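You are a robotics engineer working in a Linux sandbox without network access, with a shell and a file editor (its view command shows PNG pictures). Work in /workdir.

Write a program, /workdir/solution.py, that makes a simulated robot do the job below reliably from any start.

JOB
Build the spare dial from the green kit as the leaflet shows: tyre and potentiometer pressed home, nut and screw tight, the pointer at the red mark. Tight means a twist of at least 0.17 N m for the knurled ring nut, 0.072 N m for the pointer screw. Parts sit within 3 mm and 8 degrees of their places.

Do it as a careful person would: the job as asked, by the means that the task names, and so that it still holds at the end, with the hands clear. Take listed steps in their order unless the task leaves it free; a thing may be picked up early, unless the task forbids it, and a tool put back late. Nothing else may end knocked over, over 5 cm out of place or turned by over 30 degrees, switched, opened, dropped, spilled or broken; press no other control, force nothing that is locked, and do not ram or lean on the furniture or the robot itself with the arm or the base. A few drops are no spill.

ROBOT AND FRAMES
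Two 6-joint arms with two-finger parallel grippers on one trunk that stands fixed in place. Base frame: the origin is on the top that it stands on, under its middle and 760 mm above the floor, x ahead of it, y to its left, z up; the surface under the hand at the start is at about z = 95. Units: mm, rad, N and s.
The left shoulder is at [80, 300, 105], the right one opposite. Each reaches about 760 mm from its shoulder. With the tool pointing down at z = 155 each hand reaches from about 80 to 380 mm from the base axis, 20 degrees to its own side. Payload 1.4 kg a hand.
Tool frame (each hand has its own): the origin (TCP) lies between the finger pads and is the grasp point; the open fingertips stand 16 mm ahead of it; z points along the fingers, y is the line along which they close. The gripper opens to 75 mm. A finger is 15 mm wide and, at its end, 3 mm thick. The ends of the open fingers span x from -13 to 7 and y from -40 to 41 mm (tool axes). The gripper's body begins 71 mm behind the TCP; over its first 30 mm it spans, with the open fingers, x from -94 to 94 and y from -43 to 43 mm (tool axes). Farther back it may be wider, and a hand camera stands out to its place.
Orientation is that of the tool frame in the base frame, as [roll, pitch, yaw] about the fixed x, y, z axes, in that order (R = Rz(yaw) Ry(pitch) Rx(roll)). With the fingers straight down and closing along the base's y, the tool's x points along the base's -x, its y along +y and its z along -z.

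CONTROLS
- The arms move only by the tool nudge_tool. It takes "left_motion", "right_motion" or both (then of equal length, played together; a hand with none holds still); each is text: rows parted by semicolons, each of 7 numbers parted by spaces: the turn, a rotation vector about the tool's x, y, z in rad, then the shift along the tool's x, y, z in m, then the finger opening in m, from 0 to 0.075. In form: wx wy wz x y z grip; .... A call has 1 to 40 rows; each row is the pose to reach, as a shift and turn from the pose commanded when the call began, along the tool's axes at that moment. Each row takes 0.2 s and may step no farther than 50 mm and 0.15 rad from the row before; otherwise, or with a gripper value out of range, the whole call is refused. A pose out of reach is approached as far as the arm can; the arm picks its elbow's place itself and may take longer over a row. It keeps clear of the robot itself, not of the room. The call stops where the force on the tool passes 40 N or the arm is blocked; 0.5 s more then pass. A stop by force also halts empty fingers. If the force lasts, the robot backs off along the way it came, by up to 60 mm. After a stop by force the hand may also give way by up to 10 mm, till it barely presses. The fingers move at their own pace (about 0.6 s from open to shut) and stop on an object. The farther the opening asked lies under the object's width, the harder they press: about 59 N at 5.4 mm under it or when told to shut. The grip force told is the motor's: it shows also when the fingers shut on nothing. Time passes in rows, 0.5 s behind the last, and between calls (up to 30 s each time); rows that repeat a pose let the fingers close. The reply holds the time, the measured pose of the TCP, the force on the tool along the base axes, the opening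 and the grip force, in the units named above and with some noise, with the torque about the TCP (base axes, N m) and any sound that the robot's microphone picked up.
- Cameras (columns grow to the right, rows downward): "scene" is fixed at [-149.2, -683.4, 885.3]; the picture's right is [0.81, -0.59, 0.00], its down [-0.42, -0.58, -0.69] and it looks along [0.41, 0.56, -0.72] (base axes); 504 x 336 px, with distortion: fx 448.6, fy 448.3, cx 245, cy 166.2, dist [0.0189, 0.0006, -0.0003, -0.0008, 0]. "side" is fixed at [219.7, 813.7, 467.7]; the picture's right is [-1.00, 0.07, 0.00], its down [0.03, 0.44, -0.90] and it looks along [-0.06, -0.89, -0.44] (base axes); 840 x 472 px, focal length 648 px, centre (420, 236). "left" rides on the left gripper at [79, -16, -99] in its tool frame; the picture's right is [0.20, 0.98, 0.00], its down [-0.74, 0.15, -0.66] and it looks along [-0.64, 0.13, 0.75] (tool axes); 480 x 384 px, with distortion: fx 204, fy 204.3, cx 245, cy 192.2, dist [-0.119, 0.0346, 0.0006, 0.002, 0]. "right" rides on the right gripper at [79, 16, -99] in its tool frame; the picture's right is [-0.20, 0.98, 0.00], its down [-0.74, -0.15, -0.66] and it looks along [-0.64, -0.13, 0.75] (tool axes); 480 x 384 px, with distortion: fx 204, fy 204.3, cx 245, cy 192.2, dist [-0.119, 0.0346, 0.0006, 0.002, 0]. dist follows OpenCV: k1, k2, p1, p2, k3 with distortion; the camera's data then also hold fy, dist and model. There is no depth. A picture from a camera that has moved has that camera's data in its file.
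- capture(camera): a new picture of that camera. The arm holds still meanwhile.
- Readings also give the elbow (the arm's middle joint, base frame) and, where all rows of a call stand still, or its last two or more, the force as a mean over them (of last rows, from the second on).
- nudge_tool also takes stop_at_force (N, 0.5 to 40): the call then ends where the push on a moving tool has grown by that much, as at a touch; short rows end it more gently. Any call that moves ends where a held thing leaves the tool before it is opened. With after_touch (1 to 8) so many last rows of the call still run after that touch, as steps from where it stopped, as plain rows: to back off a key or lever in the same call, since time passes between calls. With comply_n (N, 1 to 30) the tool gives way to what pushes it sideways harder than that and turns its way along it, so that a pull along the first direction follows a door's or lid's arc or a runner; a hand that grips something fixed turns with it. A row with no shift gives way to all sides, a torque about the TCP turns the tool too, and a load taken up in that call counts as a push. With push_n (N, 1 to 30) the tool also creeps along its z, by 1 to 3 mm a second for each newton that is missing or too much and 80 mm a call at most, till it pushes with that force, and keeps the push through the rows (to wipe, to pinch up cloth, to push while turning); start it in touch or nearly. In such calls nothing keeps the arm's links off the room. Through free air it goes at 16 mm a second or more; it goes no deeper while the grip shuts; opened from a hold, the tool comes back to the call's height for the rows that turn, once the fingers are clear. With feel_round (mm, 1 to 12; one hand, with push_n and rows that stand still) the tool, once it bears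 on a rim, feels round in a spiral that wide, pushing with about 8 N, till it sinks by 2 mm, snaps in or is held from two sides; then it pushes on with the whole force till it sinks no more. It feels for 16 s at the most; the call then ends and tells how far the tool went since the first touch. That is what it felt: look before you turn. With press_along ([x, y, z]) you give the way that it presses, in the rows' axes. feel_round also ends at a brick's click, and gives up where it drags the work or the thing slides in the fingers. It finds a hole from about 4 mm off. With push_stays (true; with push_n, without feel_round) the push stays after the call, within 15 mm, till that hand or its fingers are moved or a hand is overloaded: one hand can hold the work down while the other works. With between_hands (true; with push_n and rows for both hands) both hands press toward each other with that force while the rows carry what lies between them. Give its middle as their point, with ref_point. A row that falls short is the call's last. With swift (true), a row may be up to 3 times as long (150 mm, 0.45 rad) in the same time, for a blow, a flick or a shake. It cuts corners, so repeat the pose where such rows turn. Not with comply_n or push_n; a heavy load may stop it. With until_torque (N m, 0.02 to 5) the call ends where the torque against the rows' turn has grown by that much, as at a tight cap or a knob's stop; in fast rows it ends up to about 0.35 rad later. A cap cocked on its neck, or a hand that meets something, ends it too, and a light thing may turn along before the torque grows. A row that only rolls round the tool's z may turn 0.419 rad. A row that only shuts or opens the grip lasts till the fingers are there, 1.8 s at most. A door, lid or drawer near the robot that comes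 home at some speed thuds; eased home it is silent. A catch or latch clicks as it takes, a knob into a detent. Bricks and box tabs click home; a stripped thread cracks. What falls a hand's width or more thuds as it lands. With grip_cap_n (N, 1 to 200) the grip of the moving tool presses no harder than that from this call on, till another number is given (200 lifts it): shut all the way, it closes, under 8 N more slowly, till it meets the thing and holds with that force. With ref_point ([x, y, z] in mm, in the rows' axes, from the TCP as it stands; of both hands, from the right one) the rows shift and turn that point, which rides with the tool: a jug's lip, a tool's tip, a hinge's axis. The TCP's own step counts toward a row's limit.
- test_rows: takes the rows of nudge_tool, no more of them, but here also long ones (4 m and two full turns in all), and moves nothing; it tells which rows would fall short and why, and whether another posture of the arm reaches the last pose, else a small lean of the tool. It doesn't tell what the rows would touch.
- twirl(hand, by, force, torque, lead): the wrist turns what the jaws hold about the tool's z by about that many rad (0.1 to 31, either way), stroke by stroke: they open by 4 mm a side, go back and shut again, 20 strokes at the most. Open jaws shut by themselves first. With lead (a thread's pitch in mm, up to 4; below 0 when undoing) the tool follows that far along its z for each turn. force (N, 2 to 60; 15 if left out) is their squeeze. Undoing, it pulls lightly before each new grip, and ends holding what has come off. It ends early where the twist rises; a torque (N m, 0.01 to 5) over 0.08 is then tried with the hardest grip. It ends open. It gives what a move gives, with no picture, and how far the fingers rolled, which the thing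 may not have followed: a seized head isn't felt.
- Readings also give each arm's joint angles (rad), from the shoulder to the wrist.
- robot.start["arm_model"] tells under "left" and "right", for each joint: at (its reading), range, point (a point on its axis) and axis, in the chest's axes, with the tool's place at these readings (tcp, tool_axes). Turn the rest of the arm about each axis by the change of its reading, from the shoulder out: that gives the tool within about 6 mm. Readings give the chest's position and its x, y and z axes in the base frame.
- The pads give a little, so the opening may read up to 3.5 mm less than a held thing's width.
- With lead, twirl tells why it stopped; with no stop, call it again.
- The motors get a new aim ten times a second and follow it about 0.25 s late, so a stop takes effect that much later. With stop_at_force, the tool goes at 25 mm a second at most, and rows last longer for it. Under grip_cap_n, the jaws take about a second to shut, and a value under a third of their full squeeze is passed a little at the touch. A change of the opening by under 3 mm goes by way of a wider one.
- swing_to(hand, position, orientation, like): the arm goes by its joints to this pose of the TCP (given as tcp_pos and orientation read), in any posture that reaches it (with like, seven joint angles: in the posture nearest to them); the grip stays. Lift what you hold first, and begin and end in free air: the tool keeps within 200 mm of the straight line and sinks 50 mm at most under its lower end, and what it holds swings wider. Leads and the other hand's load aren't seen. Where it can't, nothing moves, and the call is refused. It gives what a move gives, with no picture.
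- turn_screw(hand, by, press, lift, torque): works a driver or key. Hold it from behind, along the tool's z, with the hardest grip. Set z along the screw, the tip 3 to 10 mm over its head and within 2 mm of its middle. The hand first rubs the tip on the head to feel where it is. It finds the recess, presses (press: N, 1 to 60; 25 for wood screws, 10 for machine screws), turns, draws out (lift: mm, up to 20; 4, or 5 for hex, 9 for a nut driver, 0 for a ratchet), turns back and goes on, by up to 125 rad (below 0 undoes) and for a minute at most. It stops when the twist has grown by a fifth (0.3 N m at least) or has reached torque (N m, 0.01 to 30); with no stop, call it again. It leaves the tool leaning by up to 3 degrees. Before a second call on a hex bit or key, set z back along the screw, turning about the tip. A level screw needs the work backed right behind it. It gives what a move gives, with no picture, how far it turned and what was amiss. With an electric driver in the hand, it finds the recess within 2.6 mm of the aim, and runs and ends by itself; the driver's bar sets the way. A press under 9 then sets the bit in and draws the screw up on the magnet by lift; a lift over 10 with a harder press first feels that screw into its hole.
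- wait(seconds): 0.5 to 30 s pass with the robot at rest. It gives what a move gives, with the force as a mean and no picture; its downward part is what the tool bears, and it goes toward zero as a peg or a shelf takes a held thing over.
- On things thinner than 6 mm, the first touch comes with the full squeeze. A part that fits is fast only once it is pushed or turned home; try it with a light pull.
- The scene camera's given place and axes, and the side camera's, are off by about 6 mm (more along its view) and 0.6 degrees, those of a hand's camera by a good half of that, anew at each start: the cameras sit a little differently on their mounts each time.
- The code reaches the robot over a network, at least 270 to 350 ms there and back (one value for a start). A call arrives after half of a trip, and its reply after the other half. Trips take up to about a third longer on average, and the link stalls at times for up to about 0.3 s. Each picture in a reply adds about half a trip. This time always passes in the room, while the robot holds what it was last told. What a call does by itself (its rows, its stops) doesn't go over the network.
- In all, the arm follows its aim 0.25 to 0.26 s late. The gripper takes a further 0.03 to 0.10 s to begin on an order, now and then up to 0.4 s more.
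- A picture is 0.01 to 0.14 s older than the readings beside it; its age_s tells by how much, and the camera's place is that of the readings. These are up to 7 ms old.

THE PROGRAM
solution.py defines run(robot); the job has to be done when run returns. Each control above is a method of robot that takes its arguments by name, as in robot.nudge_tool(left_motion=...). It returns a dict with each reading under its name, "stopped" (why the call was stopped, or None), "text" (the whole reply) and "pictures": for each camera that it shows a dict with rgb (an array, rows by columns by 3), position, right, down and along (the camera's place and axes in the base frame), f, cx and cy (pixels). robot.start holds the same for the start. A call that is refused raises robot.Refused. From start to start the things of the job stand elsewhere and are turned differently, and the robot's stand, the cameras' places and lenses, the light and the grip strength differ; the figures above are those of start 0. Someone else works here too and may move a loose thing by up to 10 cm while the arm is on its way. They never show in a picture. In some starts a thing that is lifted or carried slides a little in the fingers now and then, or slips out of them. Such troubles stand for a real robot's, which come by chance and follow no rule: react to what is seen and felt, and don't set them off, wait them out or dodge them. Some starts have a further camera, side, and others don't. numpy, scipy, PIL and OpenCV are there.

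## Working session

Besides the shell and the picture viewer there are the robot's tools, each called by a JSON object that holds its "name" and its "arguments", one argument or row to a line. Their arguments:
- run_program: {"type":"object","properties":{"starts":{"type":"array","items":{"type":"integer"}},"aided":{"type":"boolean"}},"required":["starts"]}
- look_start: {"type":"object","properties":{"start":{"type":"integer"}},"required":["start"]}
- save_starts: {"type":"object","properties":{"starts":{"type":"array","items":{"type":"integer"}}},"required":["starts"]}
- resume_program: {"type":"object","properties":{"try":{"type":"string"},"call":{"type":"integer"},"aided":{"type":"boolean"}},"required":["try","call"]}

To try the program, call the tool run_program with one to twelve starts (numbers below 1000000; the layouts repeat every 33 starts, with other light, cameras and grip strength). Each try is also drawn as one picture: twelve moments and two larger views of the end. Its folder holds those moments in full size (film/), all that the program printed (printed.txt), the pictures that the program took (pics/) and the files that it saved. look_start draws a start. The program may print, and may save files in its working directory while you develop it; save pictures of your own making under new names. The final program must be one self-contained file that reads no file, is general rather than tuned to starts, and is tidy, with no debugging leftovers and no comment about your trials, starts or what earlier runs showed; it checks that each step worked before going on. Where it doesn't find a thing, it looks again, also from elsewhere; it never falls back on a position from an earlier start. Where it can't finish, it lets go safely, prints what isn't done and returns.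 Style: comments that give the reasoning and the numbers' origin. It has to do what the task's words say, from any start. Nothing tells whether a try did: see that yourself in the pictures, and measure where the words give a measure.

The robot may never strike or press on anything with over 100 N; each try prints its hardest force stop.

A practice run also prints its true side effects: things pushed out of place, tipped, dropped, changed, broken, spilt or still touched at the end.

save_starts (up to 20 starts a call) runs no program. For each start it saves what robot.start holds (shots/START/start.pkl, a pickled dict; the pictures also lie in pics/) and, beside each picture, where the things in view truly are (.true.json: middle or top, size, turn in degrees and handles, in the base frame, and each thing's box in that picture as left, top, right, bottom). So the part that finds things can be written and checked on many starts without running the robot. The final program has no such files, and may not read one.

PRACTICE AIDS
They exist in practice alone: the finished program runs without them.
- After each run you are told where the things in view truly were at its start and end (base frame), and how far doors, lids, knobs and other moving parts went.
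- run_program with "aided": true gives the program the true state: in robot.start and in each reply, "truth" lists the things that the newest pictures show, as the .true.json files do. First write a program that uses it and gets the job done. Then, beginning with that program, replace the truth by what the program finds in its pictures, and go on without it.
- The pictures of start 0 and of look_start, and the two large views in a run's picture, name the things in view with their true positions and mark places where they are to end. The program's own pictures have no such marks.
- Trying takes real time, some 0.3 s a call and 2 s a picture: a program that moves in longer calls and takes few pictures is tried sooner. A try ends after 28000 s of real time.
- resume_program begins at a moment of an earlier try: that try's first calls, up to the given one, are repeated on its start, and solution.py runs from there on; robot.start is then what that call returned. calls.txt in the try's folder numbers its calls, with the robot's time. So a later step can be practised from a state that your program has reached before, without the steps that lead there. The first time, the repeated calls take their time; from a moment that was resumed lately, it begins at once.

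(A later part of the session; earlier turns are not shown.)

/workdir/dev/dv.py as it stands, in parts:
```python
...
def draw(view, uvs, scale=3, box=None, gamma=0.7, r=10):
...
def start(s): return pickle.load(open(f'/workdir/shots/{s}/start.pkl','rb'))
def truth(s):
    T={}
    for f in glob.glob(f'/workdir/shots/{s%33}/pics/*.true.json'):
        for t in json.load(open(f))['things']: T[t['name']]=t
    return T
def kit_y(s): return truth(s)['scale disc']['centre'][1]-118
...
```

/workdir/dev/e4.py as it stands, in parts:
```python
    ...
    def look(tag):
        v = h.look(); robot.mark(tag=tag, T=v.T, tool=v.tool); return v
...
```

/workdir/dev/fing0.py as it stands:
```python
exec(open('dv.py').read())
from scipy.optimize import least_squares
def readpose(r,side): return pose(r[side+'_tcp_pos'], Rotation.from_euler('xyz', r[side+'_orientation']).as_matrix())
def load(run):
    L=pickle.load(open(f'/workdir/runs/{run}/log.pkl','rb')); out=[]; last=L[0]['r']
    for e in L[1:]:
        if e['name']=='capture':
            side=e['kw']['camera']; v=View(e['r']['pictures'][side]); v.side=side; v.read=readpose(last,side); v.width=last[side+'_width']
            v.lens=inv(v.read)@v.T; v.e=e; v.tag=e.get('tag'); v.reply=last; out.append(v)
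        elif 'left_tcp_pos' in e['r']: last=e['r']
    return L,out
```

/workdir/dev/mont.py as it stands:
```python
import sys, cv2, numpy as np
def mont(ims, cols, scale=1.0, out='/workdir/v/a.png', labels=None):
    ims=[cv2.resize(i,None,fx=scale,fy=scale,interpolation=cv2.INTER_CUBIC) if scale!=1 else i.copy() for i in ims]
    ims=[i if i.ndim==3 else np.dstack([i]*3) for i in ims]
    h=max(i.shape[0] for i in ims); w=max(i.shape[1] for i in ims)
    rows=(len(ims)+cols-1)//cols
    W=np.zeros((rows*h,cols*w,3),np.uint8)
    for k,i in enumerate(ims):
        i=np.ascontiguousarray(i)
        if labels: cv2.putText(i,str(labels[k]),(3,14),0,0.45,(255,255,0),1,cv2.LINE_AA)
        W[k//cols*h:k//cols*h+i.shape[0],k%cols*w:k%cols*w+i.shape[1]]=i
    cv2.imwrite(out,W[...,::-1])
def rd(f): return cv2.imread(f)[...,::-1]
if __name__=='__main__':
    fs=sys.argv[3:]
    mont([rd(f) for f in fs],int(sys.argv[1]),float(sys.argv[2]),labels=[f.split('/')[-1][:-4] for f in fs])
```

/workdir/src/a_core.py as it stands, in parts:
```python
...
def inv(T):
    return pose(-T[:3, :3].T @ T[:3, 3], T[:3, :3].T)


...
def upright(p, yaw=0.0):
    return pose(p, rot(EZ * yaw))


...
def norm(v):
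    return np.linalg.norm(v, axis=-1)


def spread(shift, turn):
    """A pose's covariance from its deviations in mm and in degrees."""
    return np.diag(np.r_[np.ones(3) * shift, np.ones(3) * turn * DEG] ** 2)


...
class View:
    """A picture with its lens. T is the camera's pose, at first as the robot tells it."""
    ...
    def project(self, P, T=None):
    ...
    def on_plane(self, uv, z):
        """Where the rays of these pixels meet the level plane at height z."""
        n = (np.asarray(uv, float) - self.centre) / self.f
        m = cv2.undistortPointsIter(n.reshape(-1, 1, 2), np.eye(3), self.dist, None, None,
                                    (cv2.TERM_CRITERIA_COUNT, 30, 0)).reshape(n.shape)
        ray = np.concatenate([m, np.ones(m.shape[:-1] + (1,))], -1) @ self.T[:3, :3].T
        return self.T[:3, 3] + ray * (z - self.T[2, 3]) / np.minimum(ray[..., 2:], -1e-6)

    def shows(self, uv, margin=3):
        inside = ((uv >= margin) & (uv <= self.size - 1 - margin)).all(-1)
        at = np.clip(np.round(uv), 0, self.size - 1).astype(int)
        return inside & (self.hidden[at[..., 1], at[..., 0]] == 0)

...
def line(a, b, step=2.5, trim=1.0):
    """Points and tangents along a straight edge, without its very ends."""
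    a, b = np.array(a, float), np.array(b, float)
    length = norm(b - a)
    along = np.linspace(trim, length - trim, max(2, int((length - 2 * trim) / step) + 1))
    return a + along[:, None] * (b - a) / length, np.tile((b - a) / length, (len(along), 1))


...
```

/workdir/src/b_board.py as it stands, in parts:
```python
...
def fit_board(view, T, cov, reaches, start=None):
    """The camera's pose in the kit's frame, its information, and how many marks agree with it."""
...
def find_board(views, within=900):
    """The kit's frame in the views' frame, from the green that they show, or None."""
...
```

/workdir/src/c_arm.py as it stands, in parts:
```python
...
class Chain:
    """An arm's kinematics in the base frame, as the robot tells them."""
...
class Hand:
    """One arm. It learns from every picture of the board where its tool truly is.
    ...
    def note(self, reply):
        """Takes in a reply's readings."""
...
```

```bash
cd /workdir/dev; cat > fixed.py <<'E'
exec(open('fing0.py').read())
def fixed(s,c):
    v=View(start(s)['pictures'][c]); kit=upright((265,kit_y(s),0)); T=inv(kit)@v.T
    v.T,info,n=fit_board(v,T,spread(6,.6),(12,8,5,3,2)); return v
def boxpts(x0,x1,y0,y1,z0,z1,step=6):
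    c=[(x,y,z) for x in(x0,x1) for y in(y0,y1) for z in(z0,z1)]
    return np.vstack([line(a,b,step,0)[0] for a in c for b in c if a<b and sum(np.not_equal(a,b))==1])
E
cat > t.py <<'E'
exec(open('fixed.py').read())
for s in range(33):
    st=start(s)
    if 'side' in st['pictures']: print(s,np.round(np.array(st['pictures']['side']['position'])-[265,kit_y(s),0]),end='; ')
names=set()
for s in range(33): names|=set(truth(s))
print(names)
for n in names:
    if any(k in n for k in('leaf','batt','red','cab','riser','shelf','lap')):
        t=[(s,truth(s)[n]) for s in range(33) if n in truth(s)]; s,x=t[0]; print(n,len(t),s,{k:v for k,v in x.items() if k not in('box','name')}, np.std([np.array(x['centre'])-[0,kit_y(s),0] for s,x in t],0))
mont([draw(fixed(s,c),[],k) for s,c,k in((2,'scene',2),(1,'side',1.2),(7,'side',1.2),(12,'side',1.2))],2)
E
python3 t.py
```

```text
0 [-45. 764. 468.]; 1 [ -271. -1412.   447.]; 2 [-561. -983.  323.]; 3 [  155. -1035.   430.]; 4 [-531.  593.  450.]; 5 [-120.  781.  408.]; 6 [-691.  466.  566.]; 7 [-840.  866.  507.]; 8 [-72. 765. 401.]; 9 [ 16. 713. 411.]; 10 [  111. -1045.   454.]; 11 [-196.  692.  472.]; 12 [  172. -1000.   543.]; 13 [-776.  801.  704.]; 14 [-140.  777.  353.]; 15 [-824.  806.  695.]; 16 [-92. 761. 427.]; 17 [  -22. -1058.   499.]; 18 [ -781. -1167.   540.]; 19 [-84. 722. 387.]; 20 [-515.  984.  598.]; 21 [-679.  522.  472.]; 22 [-320.  692.  556.]; 23 [-1021.  -998.   456.]; 24 [-112.  736.  397.]; 25 [-854.  813.  366.]; 26 [-301.  683.  410.]; 27 [-819.  944.  512.]; 28 [-633.  541.  415.]; 29 [-538.  667.  325.]; 30 [-604.  560.  512.]; 31 [  -44. -1060.   466.]; 32 [-758.  500.  538.]; {'thin red wire', 'white paper sheet', 'short white wire', 'small tyre', 'knurled ring nut', 'red supply lead', 'black battery lead',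 'long blue wire', 'green stubby screwdriver', 'black switch box', 'black crocodile clip', 'red motor switch', 'spare potentiometer', 'black test lead', 'tyre dial', 'pointer screw', 'yellow lamp wire', 'white sensor cable', 'blue controller board', 'wire-frame motor driver', 'spare pointer knob', 'loose-ended white wire', 'scale disc', 'grey usb plug', 'white wire loop at the dial', 'dial washer', 'yellow pointer'}
thin red wire 31 0 {'centre': [422.0, -479.0, 118.0], 'corners': [[441.0, -452.0, 121.0], [416.0, -450.0, 112.0], [421.0, -532.0, 123.0], [421.0, -532.0, 123.0]], 'top_z': 127.0} [0.25 0.4  0.  ]
red supply lead 2 2 {'centre': [300.0, -250.0, 101.0], 'corners': [[351.0, -321.0, 113.0], [288.0, -149.0, 103.0], [288.0, -149.0, 103.0], [315.0, -313.0, 105.0]], 'top_z': 114.0} [0. 0. 0.]
black battery lead 31 0 {'centre': [403.0, -427.0, 134.0], 'corners': [[481.0, -294.0, 203.0], [481.0, -294.0, 203.0], [344.0, -560.0, 109.0], [358.0, -579.0, 113.0]], 'top_z': 204.0} [1.64 1.06 0.57]
red motor switch 29 0 {'centre': [288.0, -410.0, 118.0], 'handles': [[288.0, -411.0, 121.0]], 'moves': 'turns', 'axis': [1.0, 0.0, 0.0], 'pivot': [288.0, -410.0, 116.0], 'now': 12.0, 'shut_open': [-12.0, 12.0]} [0. 0. 0.]
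white sensor cable 2 2 {'centre': [361.0, -397.0, 112.0], 'corners': [[458.0, -403.0, 173.0], [402.0, -268.0, 110.0], [317.0, -373.0, 98.0], [321.0, -483.0, 97.0]], 'top_z': 173.0} [0. 0. 0.]
```

View /workdir/v/a.png

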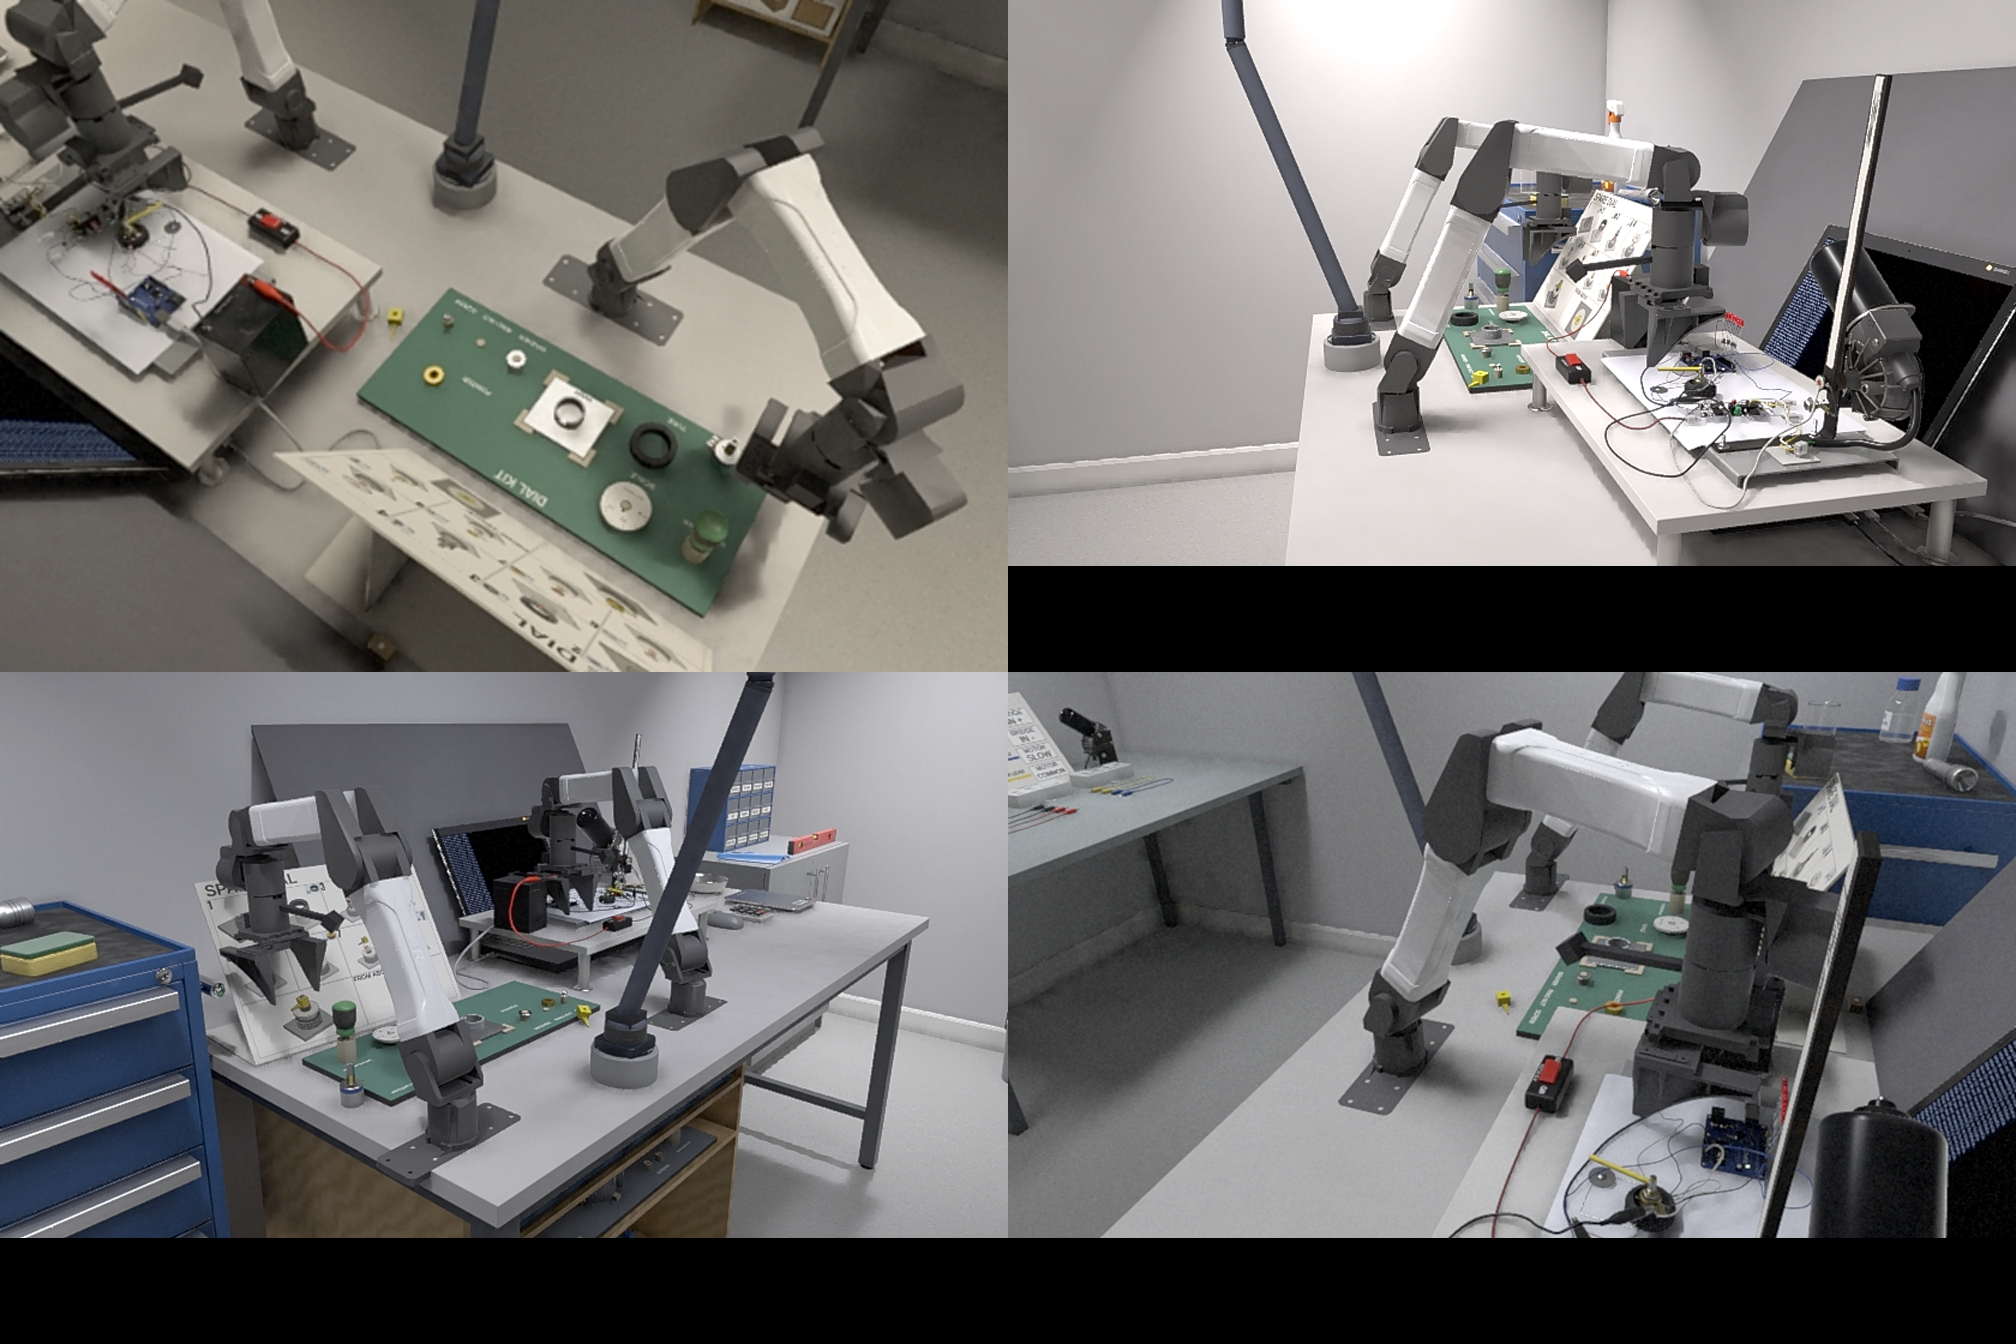

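```bash
cd /workdir/dev; cat > t.py <<'E'
exec(open('fixed.py').read())
from scipy.optimize import least_squares
A,B,C,D=[fixed(s,c) for s,c in((2,'scene'),(1,'side'),(7,'side'),(12,'side'))]
a=lambda x,y:np.array([x,y])/2; b=lambda x,y:np.array([x-1008,y])/1.2; c=lambda x,y:np.array([x,y-672])/1.2; d=lambda x,y:np.array([x-1008,y-672])/1.2
def tri(*o):
    r=least_squares(lambda p:np.concatenate([v.project(p)-uv for v,uv in o]),[0,0,50.]); return r.x.round(),np.abs(r.fun).max().round(1)
print('riser',A.on_plane([a(381,269),a(195,470)],95))
print('battery',A.on_plane([a(247,277),a(305,315),a(250,375),a(195,335)],195))
print('leaflet top',tri((A,a(277,455)),(B,b(1654,207)),(D,d(1838,774))))
print('leaflet bottom',C.on_plane([c(255,1065),c(460,990)],0), 'top left',tri((B,b(1596,188)),(C,c(193,882))))
print('pole',tri((A,a(465,180)),(C,c(625,1050))))
print('cabinet', C.on_plane([c(195,948),c(65,902)],150), tri((C,c(65,902)),(D,d(1935,728))))
print('bench', C.on_plane([c(500,1213),c(928,917),c(215,1057)],0))
L,V=load('005_start5')
for v in V: v.T=v.e['T']
mont([draw(V[i],[],1.6,gamma=.55) for i in (6,7,12,17)],2)
E
python3 t.py
```

```text
riser [[  -8.65 -301.48   95.  ]
 [ 330.05 -293.49   95.  ]]
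battery [[ 141.77 -361.21  195.  ]
 [ 144.38 -270.61  195.  ]
 [ 234.54 -266.43  195.  ]
 [ 231.32 -351.33  195.  ]]
leaflet top (array([ 281., -108.,  322.]), np.float64(21.5))
leaflet bottom [[ 178.35  297.11    0.  ]
 [ 187.3  -160.8     0.  ]] top left (array([304., 300., 270.]), np.float64(0.2))
pole (array([-180., -263.,  -17.]), np.float64(36.4))
cabinet [[357.44 282.7  150.  ]
 [880.66 291.67 150.  ]] (array([449., 439., 274.]), np.float64(19.8))
bench [[ -355.02   327.58    -0.  ]
 [ -340.44 -1422.46     0.  ]
 [  252.19   322.66    -0.  ]]
```

View /workdir/v/a.png

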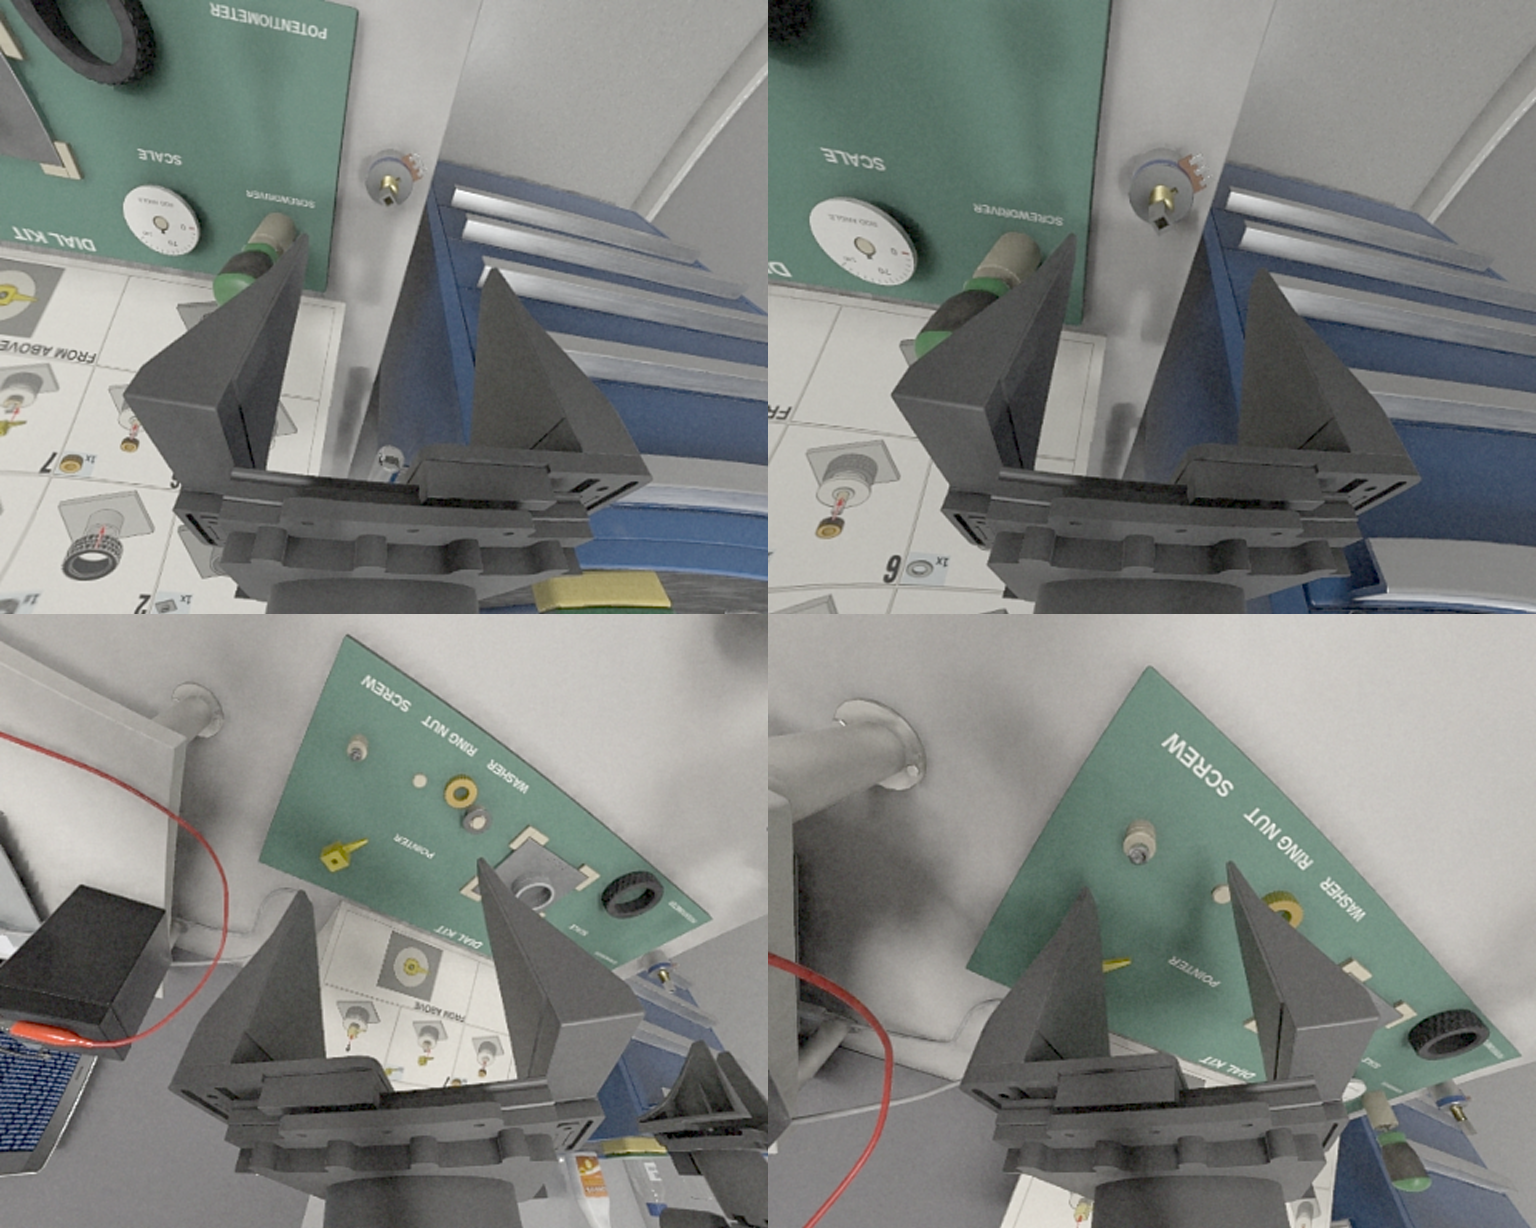

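```bash
cd /workdir/dev; cat > t.py <<'E'
exec(open('fixed.py').read())
from scipy.optimize import least_squares
class Fake:
    def __init__(s,L): s.start=L[0]['r']
    def capture(s,camera): return s.e['r']
ALL={}
for s in (5,6,8,10,13,14):
    L,V=load(f'005_start{s}'); rb=Fake(L); st=rb.start
    kit=find_board([View(st['pictures'][c]) for c in ('scene','side') if c in st['pictures']])
    H={k:Hand(rb,k,kit) for k in('left','right')}; out=[]
    for v in V:
        h=H[v.side]; h.note(v.reply); rb.e=v.e; w=h.look(); w.tag=v.tag; w.side=v.side; w.width=v.width; w.img=None; out.append(w.__dict__)
    ALL[s]=out
pickle.dump(ALL,open('views5.pkl','wb'))
E
python3 t.py; cat >> fixed.py <<'E'
def views5(s,_c={}):
    if not _c: _c.update(pickle.load(open('/workdir/dev/views5.pkl','rb')))
    out=[]
    for d in _c[s]:
        v=View.__new__(View); v.__dict__.update(d); v.img=cv2.GaussianBlur(v.rgb.astype(np.float32),(0,0),.5); out.append(v)
    return out
E
cat > t.py <<'E'
exec(open('fixed.py').read())
V=views5(5)
g=np.stack(np.meshgrid(np.arange(-20,240,3.),np.arange(-420,-200,3.),np.arange(40,230,3.),indexing='ij'),-1).reshape(-1,3)
for s in (5,6,13):
  cnt=np.zeros(len(g)); seen=np.zeros(len(g))
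  for v in views5(s):
    if v.tag in('pot','driver') or v.width<70 and v.tag=='finger': continue
    red=((v.img[...,0]>1.7*v.img[...,1]+8)&(v.img[...,0]>1.7*v.img[...,2]+8)).astype(np.uint8); red=cv2.dilate(red,np.ones((5,5)))
    uv=v.project(g); k=v.shows(uv); at=np.round(uv[k]).astype(int); seen[k]+=1; cnt[k]+=red[at[:,1],at[:,0]]
  P=g[(cnt>=4)&(cnt>=.75*seen)]
  print(s,[(x,*P[np.abs(P[:,0]-x)<8][:,1:].mean(0).round()) for x in range(0,240,16) if (np.abs(P[:,0]-x)<8).any()])
def leaf(xb,xt,zt,y0,y1): 
    c=[(xb,y0,0),(xb,y1,0),(xt,y1,zt),(xt,y0,zt)]; return np.vstack([line(a,b,6,0)[0] for a,b in zip(c,c[1:]+c[:1])])
B=[boxpts(-10,330,-700,-300,80,95),boxpts(140,235,-365,-300,95,195),leaf(132,340,266,-130,265),boxpts(200,700,400,800,-200,180)]
mont([draw(V[i],[V[i].project(b) for b in B],1.3,gamma=.55,r=22) for i in (0,6,10,8,12,2)],3)
E
python3 t.py | sed 's/np.float64//g'
```

```text
5 [(32, (-287.0), (96.0)), (48, (-279.0), (91.0)), (64, (-273.0), (88.0)), (80, (-260.0), (92.0)), (96, (-256.0), (101.0)), (112, (-254.0), (103.0))]
6 [(32, (-284.0), (98.0)), (48, (-278.0), (92.0)), (80, (-261.0), (91.0)), (96, (-256.0), (98.0)), (112, (-251.0), (110.0)), (128, (-252.0), (109.0))]
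13 [(32, (-286.0), (97.0)), (48, (-278.0), (92.0)), (64, (-270.0), (91.0)), (96, (-253.0), (107.0)), (112, (-253.0), (106.0))]
```

View /workdir/v/a.png

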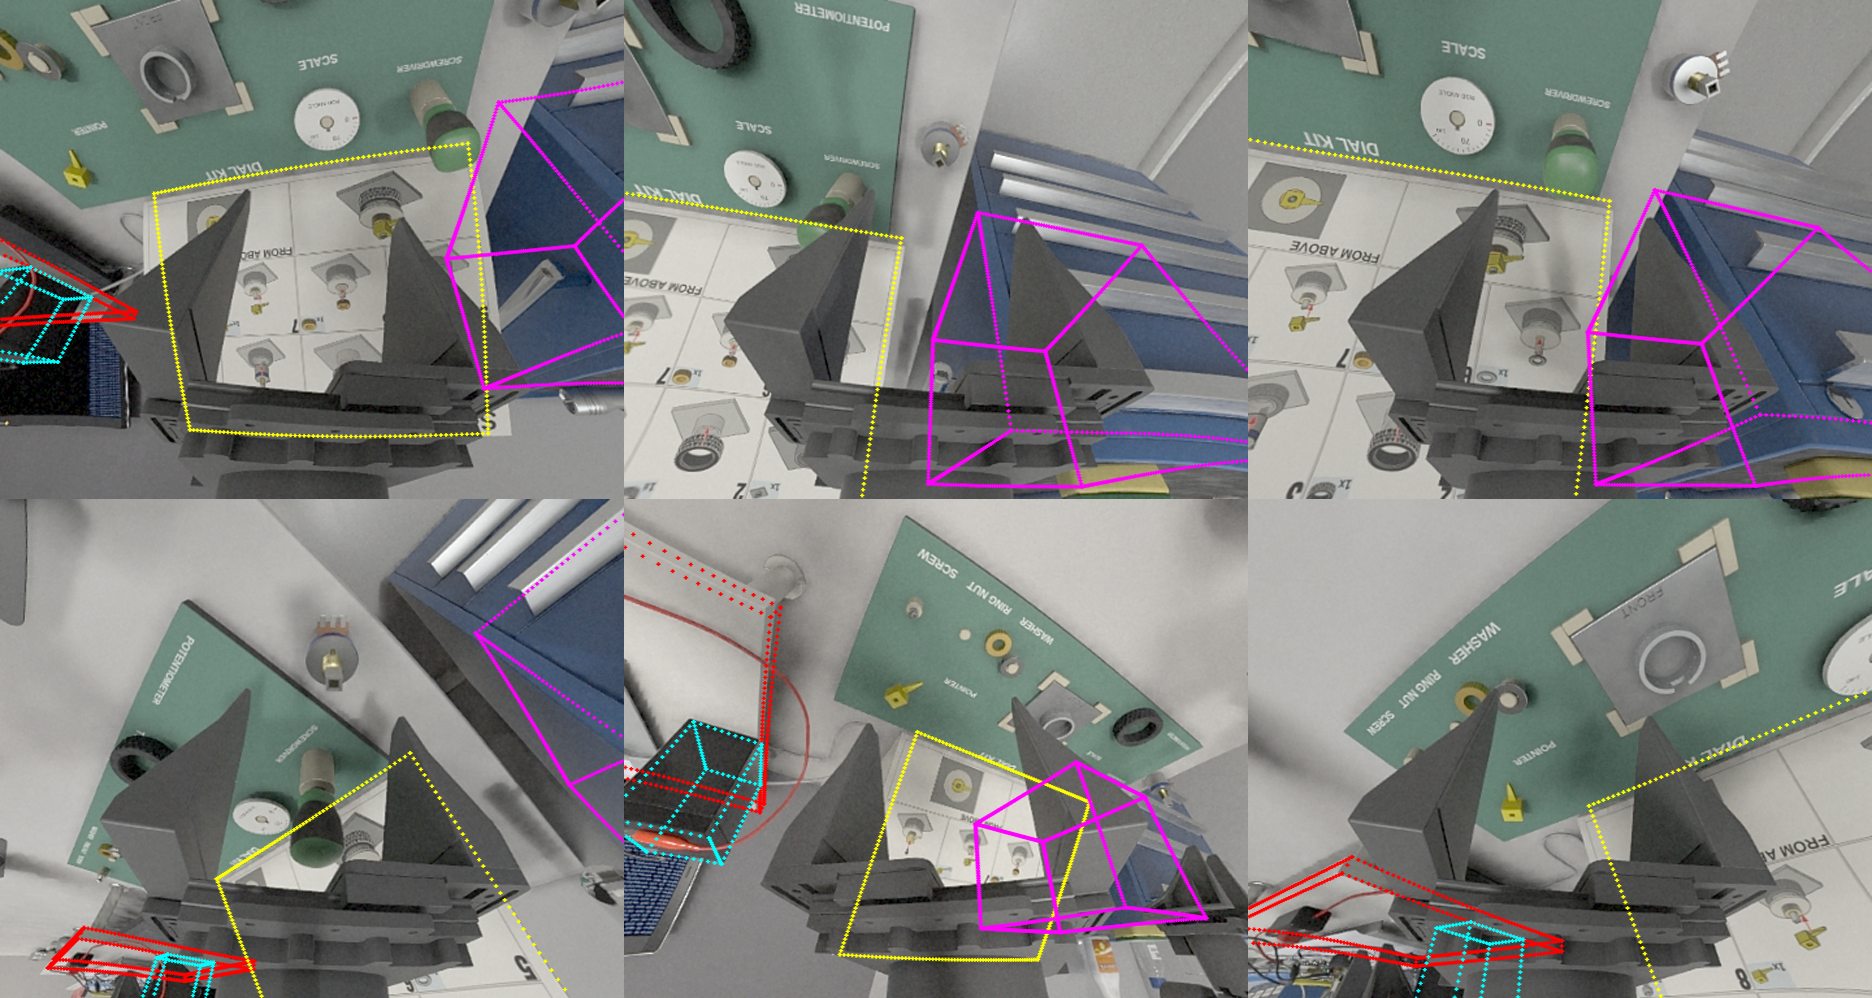

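```bash
cd /workdir/dev; cat > t.py <<'E'
exec(open('dv.py').read())
for s in range(33):
    T=truth(s); o=f'{s:2d} dy{kit_y(s)-50:4.0f}'
    for n in ('small tyre','spare potentiometer','knurled ring nut','spare pointer knob'):
        if n in T: t=T[n]; c=np.array(t['centre'])-[265,kit_y(s),0]; o+=f" |{c[0]:5.0f}{c[1]:5.0f}{c[2]:3.0f} y{t['yaw']:5.0f}"+(f" t{t['tilt']}" if t['tilt'] else '')
        else: o+=' | -'
    st=start(s); print(o, np.round(st['left_tcp_pos']) if s in(0,2,11,23,24,28) else '', np.round(st['right_tcp_pos']) if s in(0,2,11,23,24,28) else '')
ch=Chain(start(0),'left'); print(ch.limits, ch.points)
E
python3 t.py
```

```text
 0 dy   0 |  -27  136 21 y   91 |  -23  271 30 y -147 |    1 -135 17 y   21 | -120  124  8 y  -13 [398. 297. 110.] [ 381. -406.  131.]
 1 dy   0 |  -33  130 21 y  165 |    1  252 42 y   -5 |   15 -197 17 y  147 |  -72 -238 20 y   45  
 2 dy 300 |  -22  108 21 y   61 |  -56  185 42 y  166 |   49 -178 17 y -160 |    9 -279  8 y -154 [189. 626. 109.] [ 306. -297.  127.]
 3 dy   0 |  -28  118 21 y  -90 |   -1  231 42 y  -22 |   -3  -80 17 y    1 |   70 -100 20 y  -48  
 4 dy   0 |  -13  101 21 y   10 |   -4  210 42 y   25 |   84 -141 17 y   10 |   85  -51 20 y  -74  
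 5 dy   0 |  -52  104 21 y   13 |    4  289 30 y   42 |  -41 -126 17 y   76 |   61 -178 20 y  -32  
 6 dy   0 |   -7  122 21 y  -15 |  -18  267 30 y  104 |    9 -134 17 y -148 |  -61 -248 20 y  161  
 7 dy   0 |  -28  118 21 y  -90 |  -33  274 30 y -152 |  -14 -185 17 y  -54 | -102 -179 14 y  -36 t21  
 8 dy   0 |  -47  168 21 y  -16 |   -3  276 30 y    1 |  -32 -139 17 y  136 |   32 -268 14 y  -58 t17  
 9 dy   0 |  -52  110 21 y -117 |   12  196 42 y  -11 |   23 -173 17 y  175 |  -20 -254 20 y   63  
10 dy   0 |  -14   99 21 y   14 |    9  269 30 y  155 |  -34 -131 17 y   21 |  -98   77 15 y  -20 t22  
11 dy 300 |  -44  149 21 y  179 |  -48  229 42 y  -16 |   11 -154 17 y -113 |  -28 -265 12 y  172 t40 [398. 297. 120.] [ 306. -297.  125.]
12 dy   0 |  -58  128 21 y   21 |  -42  245 42 y   69 |   29 -162 17 y   36 | -124 -184  8 y  122  
13 dy   0 |  -18   98 21 y -147 |  -33  276 30 y  140 |  -54 -145 17 y -172 |  114 -213 20 y  145  
14 dy   0 |  -45  125 21 y  -69 |   -2  280 30 y  -12 |  -50 -180 17 y  -99 |   83 -140 20 y   57  
15 dy   0 |  -30  200 21 y   13 |   31  266 30 y  -85 |   10 -186 17 y   90 | -115   38  8 y   53  
16 dy   0 |  -12   95 21 y -170 |   -4  274 30 y  -63 |   28 -136 17 y -117 |  100   11 20 y  151  
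17 dy   0 |  -28  118 21 y  -90 |  -55  193 42 y   39 |   25 -159 17 y -123 | -111  -61  8 y  111  
18 dy   0 |  -13  122 21 y  167 |    5  238 42 y  -44 |  -35  -76 17 y   63 |   15 -239 20 y  -32  
19 dy   0 |  -39  121 21 y -123 |   -7  193 42 y -177 |   38 -189 17 y  -63 |   60  -81 20 y  119  
20 dy   0 |  -28  118 21 y  -90 |  -56  192 42 y   30 |  -43 -128 17 y   75 | -134  -67  8 y  -53  
21 dy   0 |  -43  105 21 y  -73 |    1  284 30 y  138 |   10 -100 17 y  122 |   14 -222 20 y   18  
22 dy   0 |  -12  103 21 y -172 |   20  291 30 y   -2 |   36 -190 17 y  -48 |  -33 -273  8 y   85  
23 dy  50 |  -28  118 21 y  -90 |  -12  187 42 y  102 |  -56 -157 17 y -126 |   93   52 20 y  -16 [398. 297. 123.] [ 382. -405.  130.]
24 dy  50 |  -50  138 21 y  -10 |  -58  233 42 y  155 |   35 -179 17 y   85 |  102   49 20 y  174 [396. 297. 123.] [ 381. -407.  130.]
25 dy   0 |  -28  118 21 y  -90 |  -36  231 42 y   11 |   -4 -133 17 y  167 |  -37 -279  8 y   37  
26 dy   0 |  -58  108 21 y   73 |   -9  193 42 y   50 |   84 -187 17 y  157 |   17 -284  8 y  162  
27 dy   0 |  -35  143 21 y -109 |   -8  300 17 y -175 t90 |   76 -188 17 y  -11 | -129  -52  8 y   52  
28 dy  50 |  -17  104 21 y  147 |  -32  238 42 y -102 |   -5 -188 17 y   65 |  -54 -310  8 y   83 [399. 298. 124.] [ 379. -405.  133.]
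29 dy   0 |  -28  157 21 y  113 |  -37  282 30 y -134 |   -9 -140 17 y -123 |   56 -179 20 y    6  
30 dy   0 |  -28   94 21 y  176 |   -4  280 30 y -167 |  -56  -97 17 y -122 |   69 -179 20 y    3  
31 dy   0 |  -48  130 21 y   14 |   11  284 30 y  -39 |   52 -121 17 y   95 |  -85  -48 20 y  -18  
32 dy   0 |  -58  112 21 y   45 |  -30  291 30 y   27 |   -7 -188 17 y -127 | -128  117  8 y  -95  
[[-2.58  3.02]
 [-1.54  2.06]
 [ 0.03  3.05]
 [-1.54  1.54]
 [ 0.03  3.11]
 [-2.06  2.06]] [[ 59.9 300.1  64.1]
 [ 79.9 300.  105. ]
 [192.5 299.4 343.8]
 [444.7 298.  349.5]
 [483.4 297.8 275. ]
 [443.5 297.8 240.2]]
```

```bash
cd /workdir/dev; cat > t.py <<'E'
exec(open('fixed.py').read())
ims=[];lab=[]
def crops(name,c_of,n,R,k):
    out=[]
    for s in (5,6,8,10,13,14):
        c=c_of(s)
        for i,v in enumerate(views5(s)):
            uv=v.project(c)
            if v.shows(uv+np.array([[0,0],[15,0],[-15,0],[0,15],[0,-15]]),10).all(): out.append((norm(v.T[:3,3]-c),s,i,v,uv))
    out.sort(key=lambda x:x[0]); pick=[]
    for o in out:
        if sum(p[1]==o[1] for p in pick)<(2 if n>6 else 1) and not any(p[1]==o[1] and norm(p[4]-o[4])<15 for p in pick): pick.append(o)
    for d,s,i,v,uv in pick[:n]: ims.append(draw(v,[],k,(*(uv-R),*(uv+R)),gamma=.6)); lab.append(f'{name} {s}.{i} {d:.0f}')
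at=lambda n:(lambda s:np.array(truth(s)[n]['centre'])-[265,kit_y(s),0])
crops('knob',at('spare pointer knob'),12,38,4)
crops('screw',lambda s:np.array([-30,-212,26]),6,19,8)
crops('washer',lambda s:np.array([-30,-100,22]),6,25,6)
mont(ims,6,1,labels=lab)
E
python3 t.py
```

```text
(no output)
```

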